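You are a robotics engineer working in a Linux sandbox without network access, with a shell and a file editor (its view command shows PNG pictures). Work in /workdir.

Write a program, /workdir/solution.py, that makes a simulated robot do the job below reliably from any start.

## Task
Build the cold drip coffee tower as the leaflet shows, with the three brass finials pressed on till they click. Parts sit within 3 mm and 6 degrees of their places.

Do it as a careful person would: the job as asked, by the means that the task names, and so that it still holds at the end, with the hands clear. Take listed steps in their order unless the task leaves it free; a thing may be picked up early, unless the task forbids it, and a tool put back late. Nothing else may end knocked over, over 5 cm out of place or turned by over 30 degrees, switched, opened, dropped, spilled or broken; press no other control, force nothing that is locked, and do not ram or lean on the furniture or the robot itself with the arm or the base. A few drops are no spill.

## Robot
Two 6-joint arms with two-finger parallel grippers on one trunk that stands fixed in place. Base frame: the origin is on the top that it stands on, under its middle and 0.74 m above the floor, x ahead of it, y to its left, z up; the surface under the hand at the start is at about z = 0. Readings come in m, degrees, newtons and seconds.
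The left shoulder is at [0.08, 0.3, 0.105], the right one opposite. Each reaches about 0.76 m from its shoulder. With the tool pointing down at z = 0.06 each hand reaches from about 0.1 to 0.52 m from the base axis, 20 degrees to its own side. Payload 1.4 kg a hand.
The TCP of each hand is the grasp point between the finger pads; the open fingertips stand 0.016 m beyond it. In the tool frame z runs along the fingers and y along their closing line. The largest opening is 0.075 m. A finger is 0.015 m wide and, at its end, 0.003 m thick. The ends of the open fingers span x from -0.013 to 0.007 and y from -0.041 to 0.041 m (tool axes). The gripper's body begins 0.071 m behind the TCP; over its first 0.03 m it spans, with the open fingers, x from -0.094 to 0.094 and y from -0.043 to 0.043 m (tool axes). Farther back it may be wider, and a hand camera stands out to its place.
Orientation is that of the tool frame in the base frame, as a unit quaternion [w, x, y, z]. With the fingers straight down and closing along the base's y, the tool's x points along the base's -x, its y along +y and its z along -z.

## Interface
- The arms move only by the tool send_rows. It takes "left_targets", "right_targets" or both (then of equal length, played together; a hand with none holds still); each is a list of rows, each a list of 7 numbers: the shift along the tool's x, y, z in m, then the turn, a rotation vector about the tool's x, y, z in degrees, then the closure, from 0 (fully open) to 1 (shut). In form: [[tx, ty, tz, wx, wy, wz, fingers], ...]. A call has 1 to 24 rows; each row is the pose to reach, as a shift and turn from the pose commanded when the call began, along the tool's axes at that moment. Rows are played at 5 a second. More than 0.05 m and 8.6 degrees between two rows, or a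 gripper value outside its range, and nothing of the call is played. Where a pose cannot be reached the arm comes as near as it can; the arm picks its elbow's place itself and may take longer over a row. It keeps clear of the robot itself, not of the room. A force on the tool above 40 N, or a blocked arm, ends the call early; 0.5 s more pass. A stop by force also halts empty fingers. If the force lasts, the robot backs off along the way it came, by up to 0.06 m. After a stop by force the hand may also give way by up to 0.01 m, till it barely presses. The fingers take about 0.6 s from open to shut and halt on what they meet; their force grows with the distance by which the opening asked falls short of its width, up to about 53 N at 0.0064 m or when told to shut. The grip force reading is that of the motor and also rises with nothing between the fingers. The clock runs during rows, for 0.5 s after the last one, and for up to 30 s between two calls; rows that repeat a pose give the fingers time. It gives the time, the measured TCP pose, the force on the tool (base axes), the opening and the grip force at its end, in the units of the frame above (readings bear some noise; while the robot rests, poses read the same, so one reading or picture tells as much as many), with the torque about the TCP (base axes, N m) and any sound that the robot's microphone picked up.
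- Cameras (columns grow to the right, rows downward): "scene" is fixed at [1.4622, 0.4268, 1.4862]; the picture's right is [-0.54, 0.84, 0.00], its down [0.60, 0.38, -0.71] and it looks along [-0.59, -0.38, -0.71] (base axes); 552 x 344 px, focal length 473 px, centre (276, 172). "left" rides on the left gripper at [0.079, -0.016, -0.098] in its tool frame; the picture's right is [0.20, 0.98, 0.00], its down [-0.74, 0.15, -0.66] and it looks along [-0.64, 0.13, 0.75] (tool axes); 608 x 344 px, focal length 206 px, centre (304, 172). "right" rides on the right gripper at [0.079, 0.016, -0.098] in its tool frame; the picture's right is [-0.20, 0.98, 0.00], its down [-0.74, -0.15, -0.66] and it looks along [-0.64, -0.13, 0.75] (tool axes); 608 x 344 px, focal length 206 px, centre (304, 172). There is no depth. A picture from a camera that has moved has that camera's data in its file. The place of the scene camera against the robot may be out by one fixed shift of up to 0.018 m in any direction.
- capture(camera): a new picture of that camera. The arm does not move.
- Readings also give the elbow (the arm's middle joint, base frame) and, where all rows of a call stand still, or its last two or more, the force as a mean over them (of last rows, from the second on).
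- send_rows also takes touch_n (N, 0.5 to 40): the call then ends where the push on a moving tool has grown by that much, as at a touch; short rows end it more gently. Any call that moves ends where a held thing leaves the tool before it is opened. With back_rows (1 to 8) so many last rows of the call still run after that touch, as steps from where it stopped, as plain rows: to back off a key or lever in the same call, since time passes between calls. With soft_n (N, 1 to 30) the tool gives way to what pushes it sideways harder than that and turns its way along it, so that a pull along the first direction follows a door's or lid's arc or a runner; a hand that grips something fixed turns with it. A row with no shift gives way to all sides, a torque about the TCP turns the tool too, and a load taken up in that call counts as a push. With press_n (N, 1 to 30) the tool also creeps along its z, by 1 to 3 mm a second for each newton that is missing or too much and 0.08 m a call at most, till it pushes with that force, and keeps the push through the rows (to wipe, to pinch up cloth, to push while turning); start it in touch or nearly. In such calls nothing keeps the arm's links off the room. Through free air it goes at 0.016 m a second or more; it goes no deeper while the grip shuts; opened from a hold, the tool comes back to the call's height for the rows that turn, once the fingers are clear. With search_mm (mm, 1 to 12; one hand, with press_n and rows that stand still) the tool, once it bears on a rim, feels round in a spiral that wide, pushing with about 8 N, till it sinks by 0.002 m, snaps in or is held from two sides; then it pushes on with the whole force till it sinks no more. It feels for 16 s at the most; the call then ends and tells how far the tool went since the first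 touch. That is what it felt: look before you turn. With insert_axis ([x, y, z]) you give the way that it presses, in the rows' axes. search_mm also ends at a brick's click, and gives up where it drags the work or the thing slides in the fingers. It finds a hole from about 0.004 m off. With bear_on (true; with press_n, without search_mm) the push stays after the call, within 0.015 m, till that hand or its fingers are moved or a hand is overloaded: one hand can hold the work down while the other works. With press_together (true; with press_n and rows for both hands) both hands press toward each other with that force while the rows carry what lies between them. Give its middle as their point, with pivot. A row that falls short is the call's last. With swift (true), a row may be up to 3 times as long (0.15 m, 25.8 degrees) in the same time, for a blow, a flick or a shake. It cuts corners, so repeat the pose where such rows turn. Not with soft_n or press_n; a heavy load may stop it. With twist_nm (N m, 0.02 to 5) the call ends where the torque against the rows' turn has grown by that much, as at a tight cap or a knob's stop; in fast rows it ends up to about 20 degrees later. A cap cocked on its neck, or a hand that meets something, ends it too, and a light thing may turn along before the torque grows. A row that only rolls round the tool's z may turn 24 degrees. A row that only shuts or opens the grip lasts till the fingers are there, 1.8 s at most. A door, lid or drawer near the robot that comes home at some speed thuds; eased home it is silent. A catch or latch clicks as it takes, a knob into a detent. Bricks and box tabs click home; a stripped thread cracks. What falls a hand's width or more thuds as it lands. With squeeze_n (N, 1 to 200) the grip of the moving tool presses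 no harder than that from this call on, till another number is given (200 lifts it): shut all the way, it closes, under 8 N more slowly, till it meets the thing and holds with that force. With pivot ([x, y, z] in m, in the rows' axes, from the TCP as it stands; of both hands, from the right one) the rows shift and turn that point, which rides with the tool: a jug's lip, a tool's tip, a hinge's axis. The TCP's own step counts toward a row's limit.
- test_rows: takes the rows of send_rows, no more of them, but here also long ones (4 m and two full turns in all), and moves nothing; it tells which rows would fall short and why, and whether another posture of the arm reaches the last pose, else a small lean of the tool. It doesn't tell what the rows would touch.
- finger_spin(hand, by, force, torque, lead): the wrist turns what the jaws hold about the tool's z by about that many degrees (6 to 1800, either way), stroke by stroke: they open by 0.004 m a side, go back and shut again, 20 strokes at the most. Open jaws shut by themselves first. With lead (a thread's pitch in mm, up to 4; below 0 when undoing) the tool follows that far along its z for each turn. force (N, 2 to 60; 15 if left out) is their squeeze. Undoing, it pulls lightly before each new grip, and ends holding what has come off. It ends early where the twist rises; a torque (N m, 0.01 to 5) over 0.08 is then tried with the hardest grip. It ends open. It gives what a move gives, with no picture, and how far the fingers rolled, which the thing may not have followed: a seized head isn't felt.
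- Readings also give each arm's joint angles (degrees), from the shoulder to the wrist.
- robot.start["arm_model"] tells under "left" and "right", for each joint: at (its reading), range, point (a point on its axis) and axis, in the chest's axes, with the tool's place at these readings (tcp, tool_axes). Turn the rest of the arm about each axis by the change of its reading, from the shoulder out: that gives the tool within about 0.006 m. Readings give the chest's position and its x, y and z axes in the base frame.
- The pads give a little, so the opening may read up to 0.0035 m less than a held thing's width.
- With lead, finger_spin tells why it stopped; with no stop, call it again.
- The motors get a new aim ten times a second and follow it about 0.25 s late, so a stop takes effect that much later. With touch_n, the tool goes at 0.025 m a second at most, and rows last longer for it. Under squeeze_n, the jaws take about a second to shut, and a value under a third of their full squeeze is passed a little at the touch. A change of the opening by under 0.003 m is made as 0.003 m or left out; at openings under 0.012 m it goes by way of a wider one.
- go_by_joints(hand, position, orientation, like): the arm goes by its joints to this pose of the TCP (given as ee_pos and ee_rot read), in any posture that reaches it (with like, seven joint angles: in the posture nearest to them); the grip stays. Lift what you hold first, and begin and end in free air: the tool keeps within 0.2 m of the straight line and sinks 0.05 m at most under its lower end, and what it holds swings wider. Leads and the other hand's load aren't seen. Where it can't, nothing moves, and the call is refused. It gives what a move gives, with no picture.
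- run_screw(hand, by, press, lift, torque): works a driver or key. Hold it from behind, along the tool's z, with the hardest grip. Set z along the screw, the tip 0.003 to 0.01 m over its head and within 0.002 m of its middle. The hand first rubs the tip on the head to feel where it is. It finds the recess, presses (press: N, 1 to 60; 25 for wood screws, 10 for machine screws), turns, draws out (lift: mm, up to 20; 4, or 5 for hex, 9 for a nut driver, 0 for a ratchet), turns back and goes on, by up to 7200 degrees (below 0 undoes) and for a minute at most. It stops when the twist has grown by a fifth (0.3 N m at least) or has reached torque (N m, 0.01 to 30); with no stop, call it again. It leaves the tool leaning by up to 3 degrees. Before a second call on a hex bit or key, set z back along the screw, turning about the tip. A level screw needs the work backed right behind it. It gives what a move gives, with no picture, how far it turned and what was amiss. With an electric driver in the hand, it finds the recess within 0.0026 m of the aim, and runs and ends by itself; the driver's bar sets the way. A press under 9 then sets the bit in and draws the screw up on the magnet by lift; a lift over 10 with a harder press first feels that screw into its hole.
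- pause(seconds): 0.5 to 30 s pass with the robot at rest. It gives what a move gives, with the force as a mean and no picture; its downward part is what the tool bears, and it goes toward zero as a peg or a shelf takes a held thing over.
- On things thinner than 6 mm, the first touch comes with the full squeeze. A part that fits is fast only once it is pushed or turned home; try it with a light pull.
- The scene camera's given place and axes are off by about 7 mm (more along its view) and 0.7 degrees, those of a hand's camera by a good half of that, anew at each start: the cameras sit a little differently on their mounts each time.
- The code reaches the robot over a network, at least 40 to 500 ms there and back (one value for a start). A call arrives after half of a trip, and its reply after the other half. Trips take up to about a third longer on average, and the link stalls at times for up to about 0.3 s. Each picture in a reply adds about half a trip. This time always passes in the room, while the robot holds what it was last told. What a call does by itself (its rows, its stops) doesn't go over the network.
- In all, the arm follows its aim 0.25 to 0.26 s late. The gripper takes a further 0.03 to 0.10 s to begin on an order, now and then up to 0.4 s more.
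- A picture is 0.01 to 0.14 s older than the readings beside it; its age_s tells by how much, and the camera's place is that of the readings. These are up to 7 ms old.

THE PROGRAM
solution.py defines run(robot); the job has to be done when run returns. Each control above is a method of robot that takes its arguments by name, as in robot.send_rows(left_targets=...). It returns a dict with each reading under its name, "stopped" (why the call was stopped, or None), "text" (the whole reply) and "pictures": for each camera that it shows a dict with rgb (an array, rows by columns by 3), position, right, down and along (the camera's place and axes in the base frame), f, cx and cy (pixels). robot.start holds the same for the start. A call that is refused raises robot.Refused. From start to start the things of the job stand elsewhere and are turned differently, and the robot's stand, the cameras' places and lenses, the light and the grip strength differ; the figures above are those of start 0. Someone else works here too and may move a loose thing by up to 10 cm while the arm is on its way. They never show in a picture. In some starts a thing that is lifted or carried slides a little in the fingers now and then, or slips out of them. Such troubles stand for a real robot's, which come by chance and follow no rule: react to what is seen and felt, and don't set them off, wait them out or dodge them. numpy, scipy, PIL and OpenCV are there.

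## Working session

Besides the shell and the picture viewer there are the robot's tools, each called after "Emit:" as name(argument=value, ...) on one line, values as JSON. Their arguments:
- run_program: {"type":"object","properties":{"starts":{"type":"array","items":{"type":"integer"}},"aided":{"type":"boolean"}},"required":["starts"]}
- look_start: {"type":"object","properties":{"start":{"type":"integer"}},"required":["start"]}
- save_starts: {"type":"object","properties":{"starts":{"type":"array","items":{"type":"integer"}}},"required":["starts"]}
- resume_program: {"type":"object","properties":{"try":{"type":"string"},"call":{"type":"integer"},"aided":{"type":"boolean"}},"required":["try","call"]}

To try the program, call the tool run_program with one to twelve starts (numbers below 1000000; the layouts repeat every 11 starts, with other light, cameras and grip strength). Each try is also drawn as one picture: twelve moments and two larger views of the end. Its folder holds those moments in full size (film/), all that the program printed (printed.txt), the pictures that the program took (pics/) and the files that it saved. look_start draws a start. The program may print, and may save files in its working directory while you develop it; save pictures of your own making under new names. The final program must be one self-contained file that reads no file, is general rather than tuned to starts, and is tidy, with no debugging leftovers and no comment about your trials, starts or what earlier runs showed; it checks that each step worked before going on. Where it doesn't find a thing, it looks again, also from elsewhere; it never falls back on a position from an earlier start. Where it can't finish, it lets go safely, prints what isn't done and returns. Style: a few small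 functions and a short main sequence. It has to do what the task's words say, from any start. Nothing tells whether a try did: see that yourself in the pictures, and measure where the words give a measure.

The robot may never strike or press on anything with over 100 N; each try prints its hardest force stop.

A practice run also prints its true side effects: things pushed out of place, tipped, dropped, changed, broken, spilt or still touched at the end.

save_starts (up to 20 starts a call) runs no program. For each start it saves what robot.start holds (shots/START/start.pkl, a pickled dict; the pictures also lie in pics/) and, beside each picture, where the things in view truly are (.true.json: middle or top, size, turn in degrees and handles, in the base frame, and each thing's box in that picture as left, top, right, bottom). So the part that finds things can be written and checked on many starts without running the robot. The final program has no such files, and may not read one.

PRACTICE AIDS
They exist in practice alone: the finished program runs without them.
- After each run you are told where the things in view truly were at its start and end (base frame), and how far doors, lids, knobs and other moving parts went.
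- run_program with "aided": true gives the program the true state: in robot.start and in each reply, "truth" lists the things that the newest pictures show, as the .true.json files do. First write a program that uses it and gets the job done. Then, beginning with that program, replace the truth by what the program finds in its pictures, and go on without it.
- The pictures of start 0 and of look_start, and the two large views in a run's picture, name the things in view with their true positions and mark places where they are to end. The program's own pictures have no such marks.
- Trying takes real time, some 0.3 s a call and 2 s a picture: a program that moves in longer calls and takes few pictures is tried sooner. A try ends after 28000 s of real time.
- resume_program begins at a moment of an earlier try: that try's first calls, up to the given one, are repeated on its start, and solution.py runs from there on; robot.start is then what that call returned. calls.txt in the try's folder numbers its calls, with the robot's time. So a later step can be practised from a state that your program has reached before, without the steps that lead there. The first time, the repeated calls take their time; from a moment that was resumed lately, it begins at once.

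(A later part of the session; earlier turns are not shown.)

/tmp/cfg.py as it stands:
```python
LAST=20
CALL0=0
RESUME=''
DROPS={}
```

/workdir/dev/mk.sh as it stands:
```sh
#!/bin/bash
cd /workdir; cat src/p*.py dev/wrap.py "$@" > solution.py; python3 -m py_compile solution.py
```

```bash
cd /workdir; cat src/p6* src/p1*; cat runs/069_start144/printed.txt; cat runs/069_start118/printed.txt
```

```text
# ---------------------------------------------------------------- moving

BACKLASH = np.array([0.17, 0.32, 0.36, 0.28, 0.2, 0.18])  # command that friction swallows when a joint reverses
FULL_OPENING = 0.075
PARKED = np.array([-20, -25, 65, 78, 90, 0])


def row_length(arm, joints):
    """The steps between true postures, each as a share of the longest row that is used.

    Folded or stretched far, the links stand many degrees off their readings, and that can change only slowly.
    """
    tools = forward(arm.hand, joints)[6]
    spin = np.degrees(Rotation.from_matrix((inv(tools[:-1]) @ tools[1:])[:, :3, :3]).magnitude())
    stride, creep = (abs(np.diff(angles, axis=0)).max(1) for angles in (joints, arm.physical(joints) - joints))
    length = norm(np.diff(tools[:, :3, 3], axis=0), axis=1)
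    return np.max([length / 0.045, spin / 7.5, stride / 11, creep / 0.9], axis=0)


def send(scene, arm, commands):
    """Plays a list of joint commands as rows, and raises if the arm is stopped or cannot follow."""
    line = np.array([arm.command, *commands])
    lengths = row_length(arm, line - arm.joints + arm.true_joints)
    line = np.concatenate([np.linspace(start, end, 2 + int(length))[1:]
                           for start, end, length in zip(line, line[1:], lengths)])
    for batch in np.split(line, range(24, len(line), 24)):
        twists = map(to_twist, inv(forward(arm.hand, arm.command)[6]) @ forward(arm.hand, batch)[6])
        rows = [[*twist[:3].tolist(), *np.degrees(twist[3:]).tolist(), arm.closure] for twist in twists]
        reply = scene.reply = scene.robot.send_rows(**{arm.hand + '_targets': rows})
        for step in np.diff([arm.command, *batch], axis=0):
            arm.way = np.where(abs(step) > 0.02, np.sign(step), arm.way)
        scene.stand_as(reply)
        halted = reply['stopped'] or 'out of reach' in reply['text'] and 'the arm fell short'
        arm.command = arm.joints if halted else batch[-1]
        scene.clicks += any(sound in str(reply.get('heard')) for sound in ('snap', 'click'))
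        scene.knocks += any(cause in str(reply['stopped']) for cause in ('outside', 'force'))
        if arm.load and arm.opening < 0.5 * arm.width:
            arm.load.lose()
            arm.load, halted = None, 'the part has slipped out of the fingers'
        if halted:
            arm.adrift = True
            raise Trouble(halted)
    return reply


def renew_command(scene, arm):
    """A stop leaves the command only roughly known. This commands the arm outright to where it stands."""
    position, orientation, like = (scene.reply[arm.hand + name] for name in ('_ee_pos', '_ee_rot', '_joint angles'))
    with contextlib.suppress(scene.robot.Refused):
        scene.reply = scene.robot.go_by_joints(hand=arm.hand, position=position, orientation=orientation, like=like)
        arm.command, arm.adrift = arm.joints, False
        scene.stand_as(scene.reply)
        say('renewed', (arm.command - arm.joints).round(1))


def travel(scene, arm, goal):
    """Takes the arm to a posture by a free way, slowly near both ends."""
    if arm.adrift and arm.headroom(arm.true_joints).min() > 4:
        renew_command(scene, arm)
    path = route(Space(scene, arm), arm.true_joints, goal)
    fine = np.concatenate([between(start, end, 0.002)[1:] for start, end in zip(path, path[1:])])
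    step = row_length(arm, np.array([path[0], *fine]))
    pace = np.minimum(0.22 + 0.3 * np.minimum(step.cumsum(), step.sum() - step.cumsum()), 0.8)
    rows = np.flatnonzero(np.diff(np.floor((step / pace).cumsum())))
    lag = arm.command - arm.joints - arm.way * BACKLASH / 2
    arm.loosen(1)
    send(scene, arm, [arm.reading_for(fine[row]) + lag * (1 - row / len(fine)) for row in [*rows, len(fine) - 1]])


def park(scene, arm):
    """Folds the arm up high, turned to where it is clear of things."""
    postures = PARKED + np.outer(np.array([0, -25, 25, -50, 50]) - 40 * (arm.hand == 'right'), np.eye(6)[0])
    travel(scene, arm, postures[Space(scene, arm).gaps(postures)[0].argmax()])


def straight(arm, twist, shares):
    """The postures at these shares of a straight move of the tool, and the longest stride of a joint among them."""
    line = arm.reach(np.array([arm.pose @ from_twist(twist * share) for share in shares]))
    stride = abs(np.diff([arm.true_joints, *line], axis=0)).max()
    if not stride < 25:
        raise Unreachable('out of reach')
    return line, stride


def glide(scene, arm, tool, pace=0.008):
    """Moves the tool straight to a frame near by, allowing for the joints' friction.

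    Where the joints have far to turn for it, they get more rows, and time to come to rest.
    """
    twist = to_twist(inv(arm.pose) @ tool)
    count = 1 + int(max(norm(twist[:3]), 0.15 * norm(twist[3:])) / pace)
    line, stride = straight(arm, twist, np.linspace(0, 1, count + 1)[1:])
    if stride > 3:
        line, _ = straight(arm, twist, [*np.linspace(0, 1, int(count * stride / 1.5) + 1)[1:], 1, 1])
    change = line - arm.true_joints
    reverses = (abs(change[-1]) > 0.12) & (np.sign(change[-1]) != arm.way)
    commands = arm.command + change + reverses * np.sign(change[-1]) * BACKLASH
    return send(scene, arm, np.clip(commands, LIMITS[0] + 0.1, LIMITS[1] - 0.1))


def come_to_rest(scene, arm):
    """Waits while the tool is far from its command and still moves, as it may when the elbow is nearly straight."""
    for _ in range(3):
        before = arm.pose
        if apart(*forward(arm.hand, np.array([arm.command, arm.joints]))[6]) > 0.006:
            send(scene, arm, [arm.command] * 3)
            say('resting', round(1000 * apart(before, arm.pose), 1), (arm.command - arm.joints).round(1))
        if apart(before, arm.pose) < 0.001:
            break


def settle(scene, arm, thing, goal, within, pace=0.008):
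    """Glides until the fingers, or what they hold, are believed to stand in the goal frame; returns the rest.

    After a glide that has overshot, the next is shortened in proportion.
    """
    last = np.zeros(3)
    for glides_left in (3, 2, 1, 0):
        hold = inv(thing.pose) @ arm.pose
        aim = arm.relieved(goal @ hold, goal) @ inv(hold)
        rest, step = apart(thing.pose, aim), (aim - thing.pose)[:3, 3]
        if rest < within or not glides_left:
            return rest
        share = 1 / np.clip(1 - step @ last / (last @ last + MM ** 2), 1, 2.5)
        last, tool = share * step, thing.pose @ from_twist(share * to_twist(inv(thing.pose) @ aim)) @ hold
        if norm(glide(scene, arm, tool, pace)[arm.hand + '_ft_force']) > 20:
            push(scene, arm, goal[:3, 3], np.zeros(3))
            raise Trouble('something is in the way')
        come_to_rest(scene, arm)


def yielding(arm, joints, point, force):
    """How many degrees each soft joint gives as the tool presses on a point with this force."""
    return np.r_[force, np.cross(point, force)] @ joint_twists(arm.hand, arm.frames(joints)) / STIFFNESS


def push(scene, arm, point, force):
    """Sets the command so far beyond the readings that the tool presses on a point with this force."""
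    command = np.clip(arm.joints + yielding(arm, arm.true_joints, point, force), LIMITS[0] + 0.1, LIMITS[1] - 0.1)
    return send(scene, arm, np.linspace(arm.command, command, 3 + int(abs(command - arm.command).max() / 2))[1:])


def set_jaws(scene, arm, opening):
    arm.closure = float(np.clip(1 - opening / FULL_OPENING, 0, 1))
    send(scene, arm, [arm.command] * 2)


def look(scene, arm):
    return View(scene, arm, scene.robot.capture(camera=arm.hand)['pictures'][arm.hand])


"""Builds the cold drip coffee tower with the right hand while the left hand's camera looks on.

The parts are known by their shapes. Their outlines are fitted to the hand cameras' pictures, and one
Kalman filter keeps the places of all parts together with the errors of the arms and cameras.
Lengths are in metres and angles in degrees unless a name or comment says otherwise.
"""
import collections
import contextlib
import functools
import itertools

import cv2
import numpy as np
from numpy.linalg import inv, norm
from scipy.spatial import ConvexHull
from scipy.spatial.transform import Rotation

MM = 0.001
RANDOM = np.random.default_rng(0)


class Trouble(Exception):
    """A step did not work."""


class Unreachable(Trouble):
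    """The arm cannot get there, and has not moved."""


# ---------------------------------------------------------------- frames

def shift(x=0.0, y=0.0, z=0.0):
    """Shifted frame, or a stack of them."""
    frame = np.zeros(np.shape(x + y + z) + (4, 4)) + np.eye(4)
    frame[..., 0, 3], frame[..., 1, 3], frame[..., 2, 3] = x, y, z
    return frame


def turn(axis, angle):
    """Frame, or stack of frames, turned about 'x', 'y' or 'z'."""
    i, j = {'x': (1, 2), 'y': (2, 0), 'z': (0, 1)}[axis]
    frame = np.zeros(np.shape(angle) + (4, 4)) + np.eye(4)
    frame[..., i, i] = frame[..., j, j] = np.cos(np.radians(angle))
    frame[..., j, i] = np.sin(np.radians(angle))
    frame[..., i, j] = -frame[..., j, i]
    return frame


def from_twist(twist):
    """Frame of a shift and a rotation vector in radians."""
    frame = shift(*twist[:3])
    frame[:3, :3] = cv2.Rodrigues(np.array(twist[3:], float))[0]
    return frame


def to_twist(frame):
    return np.r_[frame[:3, 3], Rotation.from_matrix(frame[:3, :3]).as_rotvec()]


def adjoint(frame):
    """Takes a small twist about a frame to the same twist about the origin."""
    matrix = np.kron(np.eye(2), frame[:3, :3])
    matrix[:3, 3:] = np.cross(frame[:3, 3], frame[:3, :3].T).T
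    return matrix


def carry(frame, points):
    return points @ np.swapaxes(frame[..., :3, :3], -1, -2) + frame[..., None, :3, 3]


def unit(vectors):
    return vectors / (norm(vectors, axis=-1, keepdims=True) + 1e-12)


def lean(frame):
    """Angle between a frame's z axis and the vertical."""
    return np.degrees(np.arccos(np.clip(frame[2, 2], -1, 1)))


def apart(frame, goal):
    """One length for how far a frame is shifted and turned from another."""
    off = inv(goal) @ frame
    return max(norm(off[:3, 3] * [1, 1, 0.7]), 0.04 * norm(to_twist(off)[3:]))


def spread(across, up, tilt, spin):
    """Standard deviations of a twist, from millimetres and degrees."""
    return np.r_[across * MM, across * MM, up * MM, np.radians([tilt, tilt, spin])]


def pointing(heading, tilt):
    """Tool tilted from straight down toward a heading, jaws level and the camera on the low side."""
    return turn('z', heading) @ turn('y', 180 - tilt)


# ---------------------------------------------------------------- kinematics

JOINTS = [('z', shift(0.06, -0.3, 0.105)), ('y', shift(x=0.02)), ('y', shift(z=0.264)),
          ('y', shift(-0.06, 0, 0.245)), ('x', shift(z=0.074)), ('y', shift())]
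SHOULDER = JOINTS[0][1][:2, 3]
FLANGE = turn('x', -90) @ shift(0.044, 0, 0.1664)
LIMITS = np.array([[-148, -88, 2, -88, 12, -118], [173, 118, 175, 88, 168, 118]])
STIFFNESS = np.radians([80, 80, 80, 10, 10, 10])  # N m per degree
MIRROR = {'right': np.eye(4), 'left': np.diag([1.0, -1, 1, 1])}


def forward(hand, joints):
    """Frames of the six links and of the tool, for one posture or a stack of them."""
    frames = [np.eye(4)]
    for (axis, offset), angle in zip(JOINTS, np.moveaxis(joints, -1, 0)):
        frames.append(frames[-1] @ offset @ turn(axis, angle))
    return [MIRROR[hand] @ frame @ MIRROR[hand] for frame in frames[1:] + [frames[-1] @ FLANGE]]


def inverse(hand, tool):
    """Elbow-up joint angles for a tool frame or a stack of them; NaN where there are none."""
    wrist = inv(JOINTS[0][1]) @ MIRROR[hand] @ tool @ MIRROR[hand] @ inv(FLANGE)
    heading = np.degrees(np.arctan2(wrist[..., 1, 3], wrist[..., 0, 3]))
    wrist = turn('z', -heading) @ wrist
    pitch = (np.arctan2(wrist[..., 0, 1], wrist[..., 2, 1]) + np.pi / 2) % (2 * np.pi) - np.pi / 2
    out = wrist[..., 0, 3] - 0.02 - 0.074 * np.sin(pitch)
    up = wrist[..., 2, 3] - 0.074 * np.cos(pitch)
    upper, fore = 0.264, np.hypot(0.06, 0.245)
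    cosine = (out ** 2 + up ** 2 - upper ** 2 - fore ** 2) / (2 * upper * fore)
    bend = np.arccos(np.where(abs(cosine) < 0.98, cosine, np.nan))
    shoulder = np.arctan2(out, up) - np.arctan2(fore * np.sin(bend), upper + fore * np.cos(bend))
    elbow = bend + np.arctan2(0.06, 0.245)
    return np.degrees(np.stack([np.radians(heading), shoulder, elbow, pitch - shoulder - elbow,
                                np.arccos(np.clip(wrist[..., 1, 1], -1, 1)),
                                np.arctan2(wrist[..., 1, 0], -wrist[..., 1, 2])], -1))


def overhang(joints):
    """How far the wrist stands out from the shoulder's axis."""
    upper, fore, wrist = np.radians(np.moveaxis(np.cumsum(joints[..., 1:4], axis=-1), -1, 0))
    return 0.02 + 0.264 * np.sin(upper) + 0.245 * np.sin(fore) - 0.06 * np.cos(fore) + 0.074 * np.sin(wrist)


def joint_twists(hand, frames):
    """The twist about the origin that one radian of each joint gives the tool, as columns."""
    axes = np.array([frame[:3, 'xyz'.index(axis)] * (1 if axis == 'y' else MIRROR[hand][1, 1])
                     for (axis, _), frame in zip(JOINTS, frames)])
    return np.c_[np.cross([frame[:3, 3] for frame in frames[:6]], axes), axes].T


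def gravity_torques(hand, joints):
    frames = forward(hand, joints)
    twists, at = joint_twists(hand, frames), [frame[:3, 3] for frame in frames]
    masses = [(2, 1.4, (at[1] + at[2]) / 2), (3, 1.0, (at[2] + at[3]) / 2), (4, 0.85, at[4]),
              (6, 0.8, (frames[6] @ [-0.04, 0, -0.1, 1])[:3])]
    return sum((np.arange(6) < moved_by) * (np.array([0, 0, -1, -y, x, 0]) @ twists) * 9.81 * mass
               for moved_by, mass, (x, y, _) in masses)


finial 3: out of reach
finial 3: the finial needs another hold
finial 3: the finial needs another hold
finial 3: the finial needs another hold
finial 3: the finial needs another hold
finial 3: the finial needs another hold
finial 3: the finial needs another hold
finial 3: the finial needs another hold
Not done: finial 3, globe, lid, needle
finial 3: the part has slipped out of the fingers
finial 3: the finial is not to be found
finial 3: the finial is not to be found
finial 3: the fingers have missed the finial
finial 3: the finial is not to be found
finial 3: the finial is not to be found
finial 3: the finial is not to be found
finial 3: the fingers have missed the finial
Not done: finial 3, globe, lid, needle
```

```bash
cd /workdir; cat dev/go.py dev/lib.py dev/wrap.py; cat src/p7*
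```

```text
"""python3 dev/go.py LAST [run step]: builds solution.py for the truth-started test, optionally resumed"""
import sys,glob,base64,zlib,os
os.chdir('/workdir'); last=int(sys.argv[1]); res,call='',0
if len(sys.argv)>2:
    f=glob.glob(f'runs/{sys.argv[2]}/snap/step{int(sys.argv[3]):02d}_*.pkl')[0]; call=int(f.split('_')[-1][:-4])
    res=base64.b64encode(zlib.compress(open(f,'rb').read())).decode(); print('resume',sys.argv[2],'call',call)
open('/tmp/cfg.py','w').write(f'LAST={last}\nCALL0={call}\nRESUME={res!r}\nDROPS={os.environ.get("DROPS","{}")}\n')
os.system('dev/mk.sh /tmp/cfg.py dev/s2.py '+os.environ.get('EXTRA',''))
import sys, os, glob, pickle, time
sys.path.insert(0,'/workdir/dev'); os.chdir('/workdir')
for _f in sorted(glob.glob('/workdir/src/p*.py')): exec(compile(open(_f).read(),_f,'exec'))
np.set_printoptions(precision=4,suppress=True,linewidth=200)
from mont import mont
def overlay(view,things,S=2,crop=None,gamma=0.8,marks=True):
    im=cv2.resize((255*(view.picture['rgb']/255.)**gamma).astype(np.uint8),None,fx=S,fy=S,interpolation=cv2.INTER_CUBIC)
    for t in things:
        if not t.parent: continue
        P,uv,n,m,room=view.contour(t)
        if not len(P): continue
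        off,b=view.edges(uv,n,m,room,1.5)
        for p,o,bb in zip(uv,off,b):
            c=(0,255,0) if abs(o)<0.8 and bb>0.35 else (255,0,0)
            cv2.circle(im,tuple((((p+0.5)*S-0.5)*16).astype(int).tolist()),int(16*(0.6 if S<3 else 1)),c,-1,cv2.LINE_AA,4)
    if crop is not None: x0,y0,x1,y1=[int(v*S) for v in crop]; im=im[max(y0,0):y1,max(x0,0):x1]
    return im
KIND={'tower base':'base','tower shelf':'shelf','drip dish':'drip dish','small carafe':'carafe','white funnel':'funnel','pale post':'pale post','dark post':'dark post','coffee cylinder':'coffee cylinder','steel filter':'filter','red spreader':'spreader','water globe':'globe','globe lid':'lid','drip needle':'needle','brass finial':'finial'}
def truth_pose(t):
    k=KIND.get(t['name'])
    if k is None: return None,None
    c=np.array(t['centre']); T=shift(c[0],c[1],t['foot_top_z'][0])
    if k in('base','shelf'): T=T@turn('z',t['yaw']+90)@shift(x=-0.01675)
    return k,T
def tlist(r):
    T=r['truth']; return T['things'] if isinstance(T,dict) else T
def replay(run):
    """yields (index, merged reply, hand, picture) for captures; calls on_read for moves"""
    L=pickle.load(open(run+'/log.pkl','rb')); return L
exec(open('/workdir/dev/wrap.py').read()); look=_look
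class Still:
    def __init__(s,start): s.start=start
def load(run):
    L=pickle.load(open(run+'/log.pkl','rb')); files=[f for f in sorted(glob.glob(run+'/pics/*.png'),key=lambda f:int(os.path.basename(f).split('_')[0])) if not os.path.basename(f).startswith('000')]
    caps=[i for i,l in enumerate(L) if l[0]=='capture']
    assert len(files)>=len(caps),(len(files),len(caps))
    return L,dict(zip(caps,files))
def picture(L,files,i):
    h=L[i][1]['camera']; return dict(L[i][2]['pictures'][h],rgb=cv2.imread(files[i])[...,::-1].copy())
def views(run,scene=None):
    L,files=load(run); sc=scene or Scene(Still(L[0][2]))
    for h,a in sc.arms.items(): View(sc,a,L[0][2]['pictures'][h]).fit(a.fingers)
    yield sc
    for i,(name,kw,r) in enumerate(L):
        if i and 'right_ee_pos' in r:
            for a in sc.arms.values(): a.read(r)
        if name=='capture': yield View(sc,sc.arms[kw['camera']],picture(L,files,i))
def all_truth(run):
    L=pickle.load(open(run+'/log.pkl','rb')); T={}
    for _,_,r in L:
        if r.get('truth'):
            for t in tlist(r): T.setdefault((t['name'],tuple(t['centre'])),t)
    return list(T.values())
_runs={}
def snap(run,i):
    if run not in _runs: _runs[run]=load(run)
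    L,files=_runs[run]; h=L[i][1]['camera']; sc=_restore(pickle.load(open(f'{run}/snap/{i:03d}_{h}.pkl','rb')))
    return View(sc,sc.arms[h],picture(L,files,i))

state_of,restored=_state,_restore
def load(run):
    L=pickle.load(open(run+'/log.pkl','rb')); files=[f for f in sorted(glob.glob(run+'/pics/*.png'),key=lambda f:int(os.path.basename(f).split('_')[0])) if not os.path.basename(f).startswith('000')]
    import re; c0=int(re.search(r'^CALL0=(\d+)',open(run+'/solution.py').read(),re.M).group(1)); L=[L[0]]*(c0+1)+L[1:]
    caps=[i for i,l in enumerate(L) if l[0]=='capture']
    return L,dict(zip(caps,files[len(files)-len(caps):]))


# ======== development wrapper
import pickle as _pickle, time as _time, os as _os, traceback as _tb, sys as _sys
np.set_printoptions(precision=4, suppress=True, linewidth=200)
DEV = {'n': 0, 'log': [], 'scene': None, 'truth': None, 't0': _time.time(), 'snap': True, 'time_s': 0, 'fits': []}
class _Proxy:
    def __init__(s, robot):
        s.robot, s.start, s.Refused = robot, robot.start, robot.Refused
        DEV['truth'] = robot.start.get('truth'); DEV['log'].append(('start', {}, robot.start))
    def __getattr__(s, name):
        def call(**kw):
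            r = getattr(s.robot, name)(**kw); DEV['n'] += 1
            DEV['time_s'] = r.get('time_s', DEV['time_s'])
            if r.get('truth'): DEV['truth'] = r['truth']
            q = dict(r); q['pictures'] = {c: {k: v for k, v in p.items() if k != 'rgb'} for c, p in (r.get('pictures') or {}).items()}
            DEV['log'].append((name, kw, q))
            if r.get('stopped'): say('STOPPED', r['stopped'])
            for line in r.get('text', '').split('\n'):
                if 'heard' in line or 'short' in line: say('TEXT', line)
            return r
        return call
def say(*a):
    with open('say.txt', 'a') as f: print(f"[{DEV['n']} {DEV['time_s']:.0f}s {_time.time()-DEV['t0']:.0f}r]", *a, file=f)
def _state(scene):
    own = [t for a in scene.arms.values() for t in (a.camera, a.fingers)]
    objs = [scene.belief] + list(scene.arms.values()) + own + scene.things + [scene.mast.camera, scene.mast]
    ref = lambda v: ('@', objs.index(v)) if isinstance(v, (Thing, Arm, Belief, Mast)) else v
    dump = lambda o: {k: ref(v) for k, v in o.__dict__.items() if k not in ('shape', 'cached', 'robot', 'reply', 'arms', 'things')}
    return [dump(o) for o in objs + [scene]]
def _restore(state, robot=None):
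    scene = Scene.__new__(Scene)
    objs = [Belief.__new__(Belief)] + [Arm.__new__(Arm) for _ in range(2)] + [Thing.__new__(Thing) for _ in range(len(state) - 4)]
    mast = 'mast' in state[-1]
    if mast: objs[-1] = Mast.__new__(Mast)
    for o, d in zip(objs + [scene], state):
        o.__dict__.update({k: objs[v[1]] if isinstance(v, tuple) and len(v) == 2 and isinstance(v[0], str) and v[0] == '@' else v for k, v in d.items()})
    if mast: objs = objs[:-2]
    for t in objs[3:]: t.shape = SHAPES.get(t.kind); t.__dict__.setdefault('hints', []); t.__dict__.setdefault('unseen', 0)
    scene.__dict__.setdefault('site', None); scene.__dict__.setdefault('failures', 0)
    for a in objs[1:3]: a.cached = (None, None); a.__dict__.setdefault('adrift', False); a.fingers.shape = jaws(round(a.opening, 4)); a.reply = {a.hand + '_joint angles': np.insert(a.joints, 2, 0), a.hand + '_opening': a.opening}
    scene.reply = {**objs[1].reply, **objs[2].reply}
    scene.robot, scene.arms, scene.things = robot, {a.hand: a for a in objs[1:3]}, objs[7:]
    scene.__dict__.setdefault('worker', scene.arms['right']); scene.belief.cov = scene.belief.cov.astype(float); scene.__dict__.setdefault('clicks', 0); scene.__dict__.setdefault('knocks', 0)
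    scene.__dict__.setdefault('ground', [t.pose[:2, 3] for t in scene.things if t.known and t.root is t and t.kind != 'leaflet'])
    return scene
def snapshot(scene, name):
    _os.makedirs('snap', exist_ok=True); _pickle.dump(_state(scene), open(f'snap/{name}.pkl', 'wb'))
_look = look
def look(scene, arm):
    view = _look(scene, arm); DEV['scene'] = scene
    if DEV['snap']: snapshot(scene, f"{DEV['n']:03d}_{arm.hand}")
    return view
def truths():
    T = DEV['truth'] or []; return T['things'] if isinstance(T, dict) else T
def finish():
    _pickle.dump(DEV['log'], open('log.pkl', 'wb')); print('cpu', round(_time.process_time()), 'real', round(_time.time() - DEV['t0']))
# ---------------------------------------------------------------- finding

SYMMETRY = {'base': 120, 'shelf': 120, 'rack': 360, 'leaflet': 360}  # all others are round
TABLE = (-0.2, -0.85), (0.58, 0.3)
SPOTS = {'right': [(0.28, -0.28, 0), (0.3, -0.45, 0), (0.22, -0.62, 0), (0.05, -0.55, 0), (-0.05, -0.6, 0.12),
                   (0.18, -0.35, 0), (0.36, -0.1, 0), (0.2, -0.05, 0), (0, -0.17, 0)],
         'left': [(0.36, 0.1, 0), (0.3, -0.1, 0), (0.14, 0.08, 0)]}


def spins(kind):
    """The turns about its axis that leave a thing looking the same; in finer steps where the wrist is cramped."""
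    return turn('z', np.arange(0, 360, SYMMETRY.get(kind, {'needle': 2, 'finial': 5}.get(kind, 15))))


@functools.lru_cache(maxsize=None)
def rests(kind):
    """The frames in which a thing stays put on a level top, the most upright first."""
    if kind in SYMMETRY:
        return [np.eye(4)]
    shape, found = SHAPES[kind], []
    hull = ConvexHull(shape.corners[:, ::2])
    for (x, z, offset), ends in zip(hull.equations, hull.points[hull.simplices]):
        rest = shift(z=-offset) @ turn('y', np.degrees(np.arctan2(x, -z)))
        (along, _, height), feet = carry(rest, shape.middle[None])[0], ends @ rest[0, ::2]
        stance = np.ptp(feet)
        if x > -1e-6 and abs(along - feet.mean()) < stance / 2 + 0.003 and stance > min(0.45 * height, 0.015):
            found.append(shift(-along) @ rest)
    return sorted(found, key=lean)


@functools.lru_cache(maxsize=None)
def sketch(kind, rest):
    """Points on a resting thing and on the top round it, their materials, and which of them are on the thing."""
    points, materials, frame = [], [], rests(kind)[rest]
    for name, offset, count in [(kind, frame, 50)] + [(name, offset, 4) for name, offset in STOCK if kind == 'rack']:
        shape = SHAPES[name]
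        nearest = [shape.pieces[number].material
                   for number in np.argmin([piece.distance(shape.dots) for piece in shape.pieces], axis=0)]
        chosen = RANDOM.choice(np.flatnonzero(np.array(nearest) != 'faint'), count)
        points += [*carry(offset, shape.dots[chosen] * 0.9 + shape.middle * 0.1)]
        materials += [MATERIALS.index(nearest[number]) for number in chosen]
    if kind == 'leaflet':
        face = SHAPES[kind].pieces[0]
        around = face.middle + 1.15 * (np.linspace(*face.ends, 5).reshape(-1, 3) - face.middle)
        around = around[abs((around - face.middle) / (face.corners.max(0) - face.middle)).max(1) > 1.1]
    else:
        sides, around = ConvexHull(carry(frame, SHAPES[kind].corners)[:, :2]).equations, ring(1, 0, 24)
        around *= ((0.012 - sides[:, 2]) / np.maximum(around[:, :2] @ sides[:, :2].T, 1e-6)).min(1)[:, None]
    materials += [np.bincount(materials).argmax()] * len(around)
    return np.r_[points, around], np.array(materials), np.arange(len(materials)) < len(points)


def heat(view, places, level):
    """For each resting thing and each of its places: the likeness summed on it and round it, and the points counted.

    What is known to stand higher than the level is left out.
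    """
    grid = np.mgrid[4:view.size[0]:8, 4:view.size[1]:8].T
    solids = [solid for solid in view.scene.solids() if carry(solid[2], solid[1].corners)[:, 2].max() > level + 0.003]
    covered = np.any([np.isfinite(depth) for _, _, depth in view.hits(grid.reshape(-1, 2), solids)], axis=0)
    covered = cv2.dilate(covered.reshape(grid.shape[:2]).astype(np.uint8), np.ones((2, 2))) > 0
    maps, not_table = np.zeros((len(MATERIALS), *view.size[::-1])), 1 - likeness(view.colour, FAINT) ** 2
    for material in {material for resting in places for material in sketch(*resting)[1]}:
        maps[material] = likeness(view.colour, material) * not_table
    maps[GLASS] = np.clip(tint(view.colour) / 0.07, 0, 1)
    for resting, frames in places.items():
        points, materials, inside = sketch(*resting)
        sums, near = np.zeros((len(frames), 2, 2)), view.within(*view.project(frames[:, :3, 3]), border=-40)
        shares = np.c_[inside / inside.sum(), ~inside / (~inside).sum()]
        for some in np.array_split(np.flatnonzero(near), 1 + near.sum() // 1000):
            pixels, depth = view.project(carry(frames[some], points))
            column, row = np.moveaxis(np.clip(pixels, 0, view.size - 1).astype(int), -1, 0)
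            seen = view.within(pixels, depth) & ~covered[row // 8, column // 8]
            weight = seen / (1 + (depth / view.arm.RANGE) ** 4)
            sums[some] = np.stack([(maps[materials, row, column] * weight) @ shares, weight @ shares], axis=1)
        yield sums


def is_vacant(scene, kind, poses):
    """For a stack of poses, whether a thing would keep out of the others, but for their outer millimetres.

    An upright one may stand in the rack or in the tower.
    """
    shape, vacant = SHAPES[kind], np.ones(len(poses), bool)
    dots = shape.dots[::len(shape.dots) // 30 + 1]
    inward = unit(dots[:, :2]) * np.minimum(norm(dots[:, :2], axis=1, keepdims=True), 0.009)
    core = carry(poses, np.c_[dots[:, :2] - inward, np.clip(dots[:, 2], 0.005, shape.high[2] - 0.005)])
    for other in scene.things:
        if other.known:
            encloses = bool(other.built or other.kind == 'rack') and kind not in (other.kind, 'shelf')
            outside = other.shape.distance(carry(inv(other.pose), core), 0.003).min(1) > 0.002
            vacant &= outside | encloses & (poses[:, 2, 2] > 0.87)
    return vacant


def guesses(scene, views, restings, low, high, level=0.0):
    """For each kind of thing and way of resting: the few free poses within a level rectangle that look most like it."""
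    places = {}
    for kind, rest in restings:
        step, lying = 0.003 + 0.07 * SHAPES[kind].radius, 1 < lean(rests(kind)[rest]) < 179
        x, y, angle = np.mgrid[low[0]:high[0]:step * (1 + 0.3 * lying), low[1]:high[1]:step * (1 + 0.3 * lying),
                               0:360 if lying else SYMMETRY.get(kind, 1):15].reshape(3, -1)
        places[kind, rest] = shift(x, y, level) @ turn('z', angle)
    totals = [np.zeros((len(frames), 2, 2)) for frames in places.values()]
    for view in views:
        totals = [total + sums for total, sums in zip(totals, heat(view.recall(), places, level))]
    found = []
    for ((kind, rest), frames), sums in zip(places.items(), totals):
        score = (sums[:, 0] / (sums[:, 1] + [0.25, 0.05])) @ [1, -1]
        order = np.argsort(-score)[:min(3000, sum(score > 0.12))]
        poses = frames[order] @ rests(kind)[rest]
        left = is_vacant(scene, kind, poses)
        for _ in range(4):
            if left.any():
                best = left.argmax()
                found.append((kind, poses[best]))
                left &= norm((frames[order] - frames[order[best]])[:, :2, 3], axis=1) > 0.6 * SHAPES[kind].radius
    return found


def weigh(scene, views, thing, pose, leaning):
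    """Puts a thing near a pose and fits it to all views; returns the share of its outline that they bear out."""
    rough = thing.kind in SYMMETRY or lean(pose) > 20
    thing.put(scene.belief, pose, spread(5 + 4 * rough, 6 * leaning, 7 * leaning, 6 * rough),
              shift(*carry(pose, thing.shape.middle[None])[0]))
    lengths = np.array([len(view.recall().contour(thing)[0]) for view in views])
    best = np.argsort(-lengths)[:4]
    shares = np.nan_to_num([views[number].recall().fit(thing, need=0.4) for number in best])
    return shares @ lengths[best] / (lengths[best].sum() + 10) - 0.08 * leaning - 0.15 * (lean(pose) > 150)


def is_borne(scene, thing, pose):
    """Whether a thing in this pose would rest on the table or on another thing."""
    return carry(pose, thing.shape.corners)[:, 2].min() < 0.007 or scene.gap(thing, pose) < 0.006


def find(scene, views, things, candidates, leanings=(False,), need=0.42):
    """Gives things those of the candidate poses that fit best; things that are not found stay without a parent."""
    trials = []
    for (kind, pose), leaning in itertools.product(candidates, leanings):
        thing = next(thing for thing in things if thing.kind == kind)
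        with scene.belief.trial():
            share = weigh(scene, views, thing, pose, leaning)
            unmoved = share > 0.42 and any(pose is hint for hint in thing.hints)
            trials.append((share + 0.1 * unmoved, kind, thing.pose, leaning))
        thing.parent = None
    say('find', ' '.join(f'{kind[:4]}:{share:.2f}@{pose[0,3]:.3f},{pose[1,3]:.3f},{pose[2,3]:.3f} L{lean(pose):.0f}{"*" * leaning}' for share, kind, pose, leaning in sorted(trials, key=lambda trial: -trial[0])[:8]))
    for share, kind, pose, leaning in sorted(trials, key=lambda trial: -trial[0]):
        thing = next((thing for thing in things if thing.kind == kind and not thing.parent), None)
        if thing and share > need and is_vacant(scene, kind, pose[None])[0] and is_borne(scene, thing, pose):
            weigh(scene, views, thing, pose, leaning)
    refit(scene, views, things)


def find_upright(scene, views, things):
    restings = sorted({(thing.kind, 0) for thing in things})
    find(scene, views, things, guesses(scene, views, restings, *TABLE))


def find_fallen(scene, views, thing, low, high, need):
    """Seeks a thing within a rectangle, resting any way on the table or on something flat, or leaning on it."""
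    restings = [(thing.kind, rest) for rest in range(len(rests(thing.kind)))]
    flats = scene.every('base', 'shelf', 'rack')
    refit(scene, views, flats)
    candidates = [(thing.kind, pose) for pose in thing.hints] + guesses(scene, views, restings, low, high)
    for flat in flats:
        if flat.known:
            corners = carry(flat.pose, flat.shape.corners)
            start, end = np.maximum(low, corners.min(0)[:2]), np.minimum(high, corners.max(0)[:2])
            if (start < end).all():
                candidates += guesses(scene, views, restings, start, end, corners[:, 2].max())
    find(scene, views, [thing], candidates, (False, True), need)


def refit(scene, views, things):
    for view, thing in itertools.product(views, things):
        if thing.known:
            view.recall().fit(thing, need=0.6)
    scene.stand_as(scene.reply)


def look_at(scene, arm, spots, distance, slope):
    """A picture of each spot that the arm can get a view of; spots above the table are seen more from the side."""
    views = []
    for spot in np.array(spots, float):
        with contextlib.suppress(Unreachable):
            travel(scene, arm, viewpoint(Space(scene, arm), spot, distance, slope - 200 * spot[2]))
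            views.append(look(scene, arm))
    return views


def sweep(scene, slope):
    """Pictures of the whole table from above."""
    views = []
    for hand, spots in SPOTS.items():
        views += look_at(scene, scene.arms[hand], spots, 0.4, slope)
        park(scene, scene.arms[hand])
    return views


def survey(scene):
    """Finds everything on the table, the large and plain things first, and looks again for what is missing."""
    (base,), (leaflet,), views = scene.every('base'), scene.every('leaflet'), []
    find_upright(scene, [View(scene, scene.mast, scene.robot.start['pictures']['scene'])], [leaflet])
    if leaflet.known:
        leaflet.put(scene.belief, leaflet.pose, spread(15, 0, 0, 4))
    for slope in (70, 58, 80):
        views += sweep(scene, slope)
        refit(scene, views, [leaflet])
        for kinds, afresh in itertools.product(INVENTORY, (True, False)):
            group = scene.every(*kinds)
            if not all(thing.known for thing in group):
                wanted = [thing for thing in group if afresh and thing is not leaflet or not thing.known]
                for thing in wanted:
                    thing.parent = None
                find_upright(scene, views, wanted)
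        say('survey', [thing.kind for thing in scene.things if not thing.known])
        if all(thing.known for thing in scene.things):
            break
    base.built, scene.safe_height = 'base', 0.115
    scene.ground = [thing.pose[:2, 3] for thing in scene.things if thing.known and thing.root is thing is not leaflet]


def look_closer(scene, views, thing):
    """Looks straight down on a thing that lies on its side, to tell which end is which."""
    pose, middle = thing.pose, shift(*thing.middle)
    views = views + look_at(scene, scene.arms['right'], [thing.middle * [1, 1, 0]], 0.14 + thing.shape.radius, 85)
    thing.parent = None
    find(scene, views, [thing], [(thing.kind, middle @ turn('z', end) @ inv(middle) @ pose) for end in (0, 180)],
         (False, True))


def relocate(scene, thing):
    """Finds a lost thing again: round about where it was last or, if it is not plainly there, anywhere on the table."""
    views = []
    if thing.hints:
        spot = carry(thing.hints[0], thing.shape.middle[None])[0] * [1, 1, 0]
        views = look_at(scene, scene.arms['right'], [spot, *spot + ring(0.1, 0, 4)], 0.33, 65)
        find_fallen(scene, views, thing, spot[:2] - 0.2, spot[:2] + 0.2, need=0.6)
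    if not thing.known:
        views += sweep(scene, RANDOM.uniform(55, 80))
        find_fallen(scene, views, thing, *TABLE, need=0.42)
    if thing.known and 60 < lean(thing.pose) < 120:
        look_closer(scene, views, thing)
    if not thing.known:
        raise Trouble(f'the {thing.kind} is not to be found')
    if thing.kind == 'base' and thing.hints:
        thing.rest = thing.rest @ max(spins('base'), key=lambda spin: np.trace(inv(thing.hints[0]) @ thing.pose @ spin))
```

```bash
cd /workdir; python3 dev/go.py 20; cat dev/s2.py; cat dev/mk.sh; cat dev/final.py
```

```text
_run,_send=run,send
class _Enough(Exception): pass
def dev_step(scene,i,step):
    snapshot(scene,f"step{i:02d}_{DEV['n']}"); DEV['step']=step.name
    if i>=LAST: raise _Enough()
    say('STEP',step.name)
def send(scene,arm,commands):
    rows=DROPS.get(DEV.get('step'))
    if rows and arm.load and len(commands)>=12:
        del DROPS[DEV['step']]; say('FORCED DROP'); part=arm.load
        _send(scene,arm,commands[:rows]); part.lose(); arm.load=None
        set_jaws(scene,arm,arm.opening+0.008); set_jaws(scene,arm,0); raise Trouble('forced drop')
    return _send(scene,arm,commands)
def run(robot):
    global DROPS
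    if isinstance(DROPS,list): DROPS=dict(DROPS[int(robot.start['pictures']['left']['rgb'].sum())%len(DROPS)]); print('drops',list(DROPS))
    robot=_Proxy(robot)
    try:
        if RESUME:
            import base64,zlib; scene=_restore(_pickle.loads(zlib.decompress(base64.b64decode(RESUME))),robot); DEV['n']=CALL0
            print('undone',assemble(scene))
            for arm in scene.arms.values(): park(scene,arm)
        else: _run(robot)
    except _Enough: print('enough')
    except Exception as e: say(_tb.format_exc()); print('CRASH',repr(e)[:200])
    finally: robot.capture(camera='scene'); finish()
#!/bin/bash
cd /workdir; cat src/p*.py dev/wrap.py "$@" > solution.py; python3 -m py_compile solution.py
"""python3 dev/final.py [out]: builds the finished program from src without the development hooks"""
import glob,re,sys,ast,os,builtins
os.chdir('/workdir')
s=''.join(open(f).read() for f in sorted(glob.glob('src/p*.py')))
s='\n'.join(l for l in s.split('\n') if not l.strip().startswith('say(') and not l.endswith('# DEV'))
def sub(a,b,n=1):
    global s
    assert s.count(a)==n,(a,s.count(a)); s=s.replace(a,b)
sub("def inspect(scene, part, seat, tag=''):","def inspect(scene, part, seat):")
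s=re.sub(r"inspect\(scene, part, seat, '\w+'\)","inspect(scene, part, seat)",s)
s,n=re.subn(r"    shares, right = observe\(scene, seat.holder, scene.arms.values\(\), part=part\), scene.worker\n    rel = .*\n    return shares\n","    return observe(scene, seat.holder, scene.arms.values(), part=part)\n",s); assert n==1
sub("    shares = observe(scene, part)\n","    observe(scene, part)\n",2)
sub("    shares = observe(scene, base)\n","    observe(scene, base)\n")
sub(", 180 - lean(hold), picking, placing\n","\n")
sub("part, spin, hold, *info = max","part, spin, hold = max")
sub(", inv(part.pose) @ tool, tilt, force, ease))",", inv(part.pose) @ tool))")
sub("reply = push(scene, arm, part.pose[:3, 3], [0, 0, -force])","push(scene, arm, part.pose[:3, 3], [0, 0, -force])")
sub("    merit, hold = max(options, key=lambda option: option[0])\n","    _, hold = max(options, key=lambda option: option[0])\n")
assert not re.search(r'\bsay\b|DEV|_tb|\btag\b',s)
tree=ast.parse(s)
top={n.name for n in tree.body if isinstance(n,(ast.FunctionDef,ast.ClassDef))}|{t.id for n in tree.body if isinstance(n,ast.Assign) for x in n.targets for t in ast.walk(x) if isinstance(t,ast.Name)}|{(a.asname or a.name) for n in tree.body if isinstance(n,(ast.Import,ast.ImportFrom)) for a in n.names}
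used={n.id for n in ast.walk(tree) if isinstance(n,ast.Name) and isinstance(n.ctx,ast.Load)}
print('unused top',top-used-{'run'})
attrs={n.attr for n in ast.walk(tree) if isinstance(n,ast.Attribute) and isinstance(n.ctx,ast.Load)}
print('unused attrs',{n.attr for n in ast.walk(tree) if isinstance(n,ast.Attribute) and isinstance(n.ctx,ast.Store)}-attrs,{f.name for c in tree.body if isinstance(c,ast.ClassDef) for f in c.body if isinstance(f,ast.FunctionDef) and f.name!='__init__'}-attrs)
for f in [n for c in tree.body for n in ([c] if isinstance(c,ast.FunctionDef) else c.body if isinstance(c,ast.ClassDef) else []) if isinstance(n,ast.FunctionDef)]:
    st={n.id for n in ast.walk(f) if isinstance(n,ast.Name) and isinstance(n.ctx,ast.Store)}|{a.arg for a in ast.walk(f) if isinstance(a,ast.arg)}|{n.name for n in ast.walk(f) if isinstance(n,(ast.FunctionDef,ast.ExceptHandler)) and n is not f and n.name}
    ld={n.id for n in ast.walk(f) if isinstance(n,ast.Name) and isinstance(n.ctx,ast.Load)}
    if st-ld-{'_','self'}: print(f.name,'unused',st-ld-{'_','self'})
    if ld-st-top-set(dir(builtins))-{'FIXED','PLAY'}: print(f.name,'undefined',ld-st-top-set(dir(builtins)))
L=s.split('\n'); print(len(L),'lines; over 130:',[i+1 for i,l in enumerate(L) if len(l)>130],'over 120:',sum(len(l)>120 for l in L))
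open(sys.argv[1] if len(sys.argv)>1 else 'solution.py','w').write(s)
```

Emit:
run_program(starts=[144,118])

```text
start 144: the program ran to its end; ended at 543 s after 265 calls; force stops 0; side effects: none; picture: runs/070_start144/film.png
truly, at the start (base frame, m): tower base middle [0.219, -0.272, 0.012], turned 81.0 degrees; drip dish middle [0.428, -0.171, 0.008], turned 99.0 degrees; white funnel middle [0.204, -0.096, 0.012], turned 115.0 degrees; pale post middle [0.241, -0.617, 0.091], turned 99.0 degrees; dark post middle [0.249, -0.667, 0.091], turned 99.0 degrees; pale post middle [0.191, -0.625, 0.091], turned 99.0 degrees; dark post middle [0.199, -0.675, 0.091], turned 99.0 degrees; pale post middle [0.142, -0.633, 0.091], turned 99.0 degrees; dark post middle [0.15, -0.683, 0.091], turned 99.0 degrees; tower shelf middle [0.403, -0.516, 0.006], turned 101.0 degrees; tower shelf middle [0.165, -0.475, 0.006], turned 93.0 degrees; coffee cylinder middle [0.436, 0.003, 0.048], turned 103.0 degrees; steel filter middle [0.335, 0.007, 0.031], turned 76.0 degrees; water globe middle [0.397, 0.11, 0.049], turned 104.0 degrees; globe lid middle [0.193, 0.134, 0.009], turned 58.0 degrees; drip needle middle [0.103, -0.691, 0.065], turned 99.0 degrees
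truly, at the end (base frame, m): tower base middle [0.249, -0.258, 0.012], turned 60.0 degrees; drip dish middle [0.263, -0.266, 0.027], turned 87.0 degrees; small carafe middle [0.264, -0.266, 0.066], turned 44.0 degrees; white funnel middle [0.152, -0.217, 0.012], turned -179.0 degrees; pale post middle [0.241, -0.617, 0.091], turned 99.0 degrees; dark post middle [0.249, -0.667, 0.091], turned 99.0 degrees; pale post middle [0.191, -0.625, 0.091], turned 99.0 degrees; dark post middle [0.199, -0.675, 0.091], turned 99.0 degrees; pale post middle [0.142, -0.633, 0.091], turned 99.0 degrees; dark post middle [0.15, -0.683, 0.091], turned 99.0 degrees; tower shelf middle [0.403, -0.516, 0.006], turned 101.0 degrees; tower shelf middle [0.165, -0.475, 0.006], turned 93.0 degrees; coffee cylinder middle [0.436, 0.003, 0.048], turned 103.0 degrees; steel filter middle [0.335, 0.007, 0.031], turned 76.0 degrees; red spreader middle [0.189, 0.018, 0.01], turned 89.0 degrees; water globe middle [0.397, 0.11, 0.049], turned 104.0 degrees
funnel: the funnel is not where it was
funnel: the funnel is not where it was
funnel: the funnel is not where it was
funnel: the funnel is not where it was
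funnel: the funnel is not where it was
funnel: the funnel is not where it was
funnel: the fingers have missed the funnel
funnel: the arm fell short
Not done: funnel, pale post 1, pale post 2, pale post 3, lower shelf, coffee cylinder, filter, spreader, dark post 1, dark post 2, dark post 3, upper shelf, finial 1, finial 2, finial 3, globe, lid, needle
cpu 93 real 263

start 118: the program ran to its end; ended at 1765 s after 896 calls; force stops 0; side effects: none; picture: runs/070_start118/film.png
truly, at the start (base frame, m): tower base middle [0.245, -0.266, 0.012], turned 95.0 degrees; drip dish middle [0.429, -0.214, 0.008], turned 107.0 degrees; small carafe middle [0.274, -0.114, 0.044], turned 106.0 degrees; white funnel middle [0.111, -0.158, 0.012], turned 81.0 degrees; pale post middle [0.354, -0.635, 0.091], turned 78.0 degrees; dark post middle [0.344, -0.684, 0.091], turned 78.0 degrees; pale post middle [0.305, -0.625, 0.091], turned 78.0 degrees; dark post middle [0.295, -0.673, 0.091], turned 78.0 degrees; pale post middle [0.257, -0.614, 0.091], turned 78.0 degrees; dark post middle [0.246, -0.663, 0.091], turned 78.0 degrees; tower shelf middle [0.42, -0.451, 0.006], turned 91.0 degrees; tower shelf middle [0.182, -0.468, 0.006], turned 99.0 degrees; coffee cylinder middle [0.435, -0.042, 0.048], turned 94.0 degrees; steel filter middle [0.319, 0.009, 0.031], turned 86.0 degrees; red spreader middle [0.102, -0.073, 0.01], turned 100.0 degrees; water globe middle [0.373, 0.141, 0.049], turned 112.0 degrees
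truly, at the end (base frame, m): tower base middle [0.275, -0.24, 0.012], turned 75.0 degrees; drip dish middle [0.29, -0.244, 0.027], turned 109.0 degrees; small carafe middle [0.29, -0.243, 0.066], turned 79.0 degrees; pale post middle [0.309, -0.31, 0.093], turned 104.0 degrees; dark post middle [0.226, -0.227, 0.23], turned 165.0 degrees; pale post middle [0.226, -0.227, 0.093], turned 149.0 degrees; dark post middle [0.339, -0.196, 0.23], turned 136.0 degrees; pale post middle [0.339, -0.196, 0.093], turned 120.0 degrees; dark post middle [0.309, -0.309, 0.23], turned 105.0 degrees; tower shelf middle [0.276, -0.24, 0.282], turned 75.0 degrees; tower shelf middle [0.296, -0.261, 0.155], turned -165.0 degrees; coffee cylinder middle [0.292, -0.244, 0.189], turned 81.0 degrees; steel filter middle [0.293, -0.243, 0.196], turned 56.0 degrees; red spreader middle [0.293, -0.243, 0.239], turned -20.0 degrees; water globe middle [0.291, -0.244, 0.321], turned 66.0 degrees; globe lid middle [0.291, -0.245, 0.372], turned 5.0 degrees
finial 2: the finial is not where it was
finial 2: the part has slipped out of the fingers
The tower is built.
cpu 171 real 1012
```

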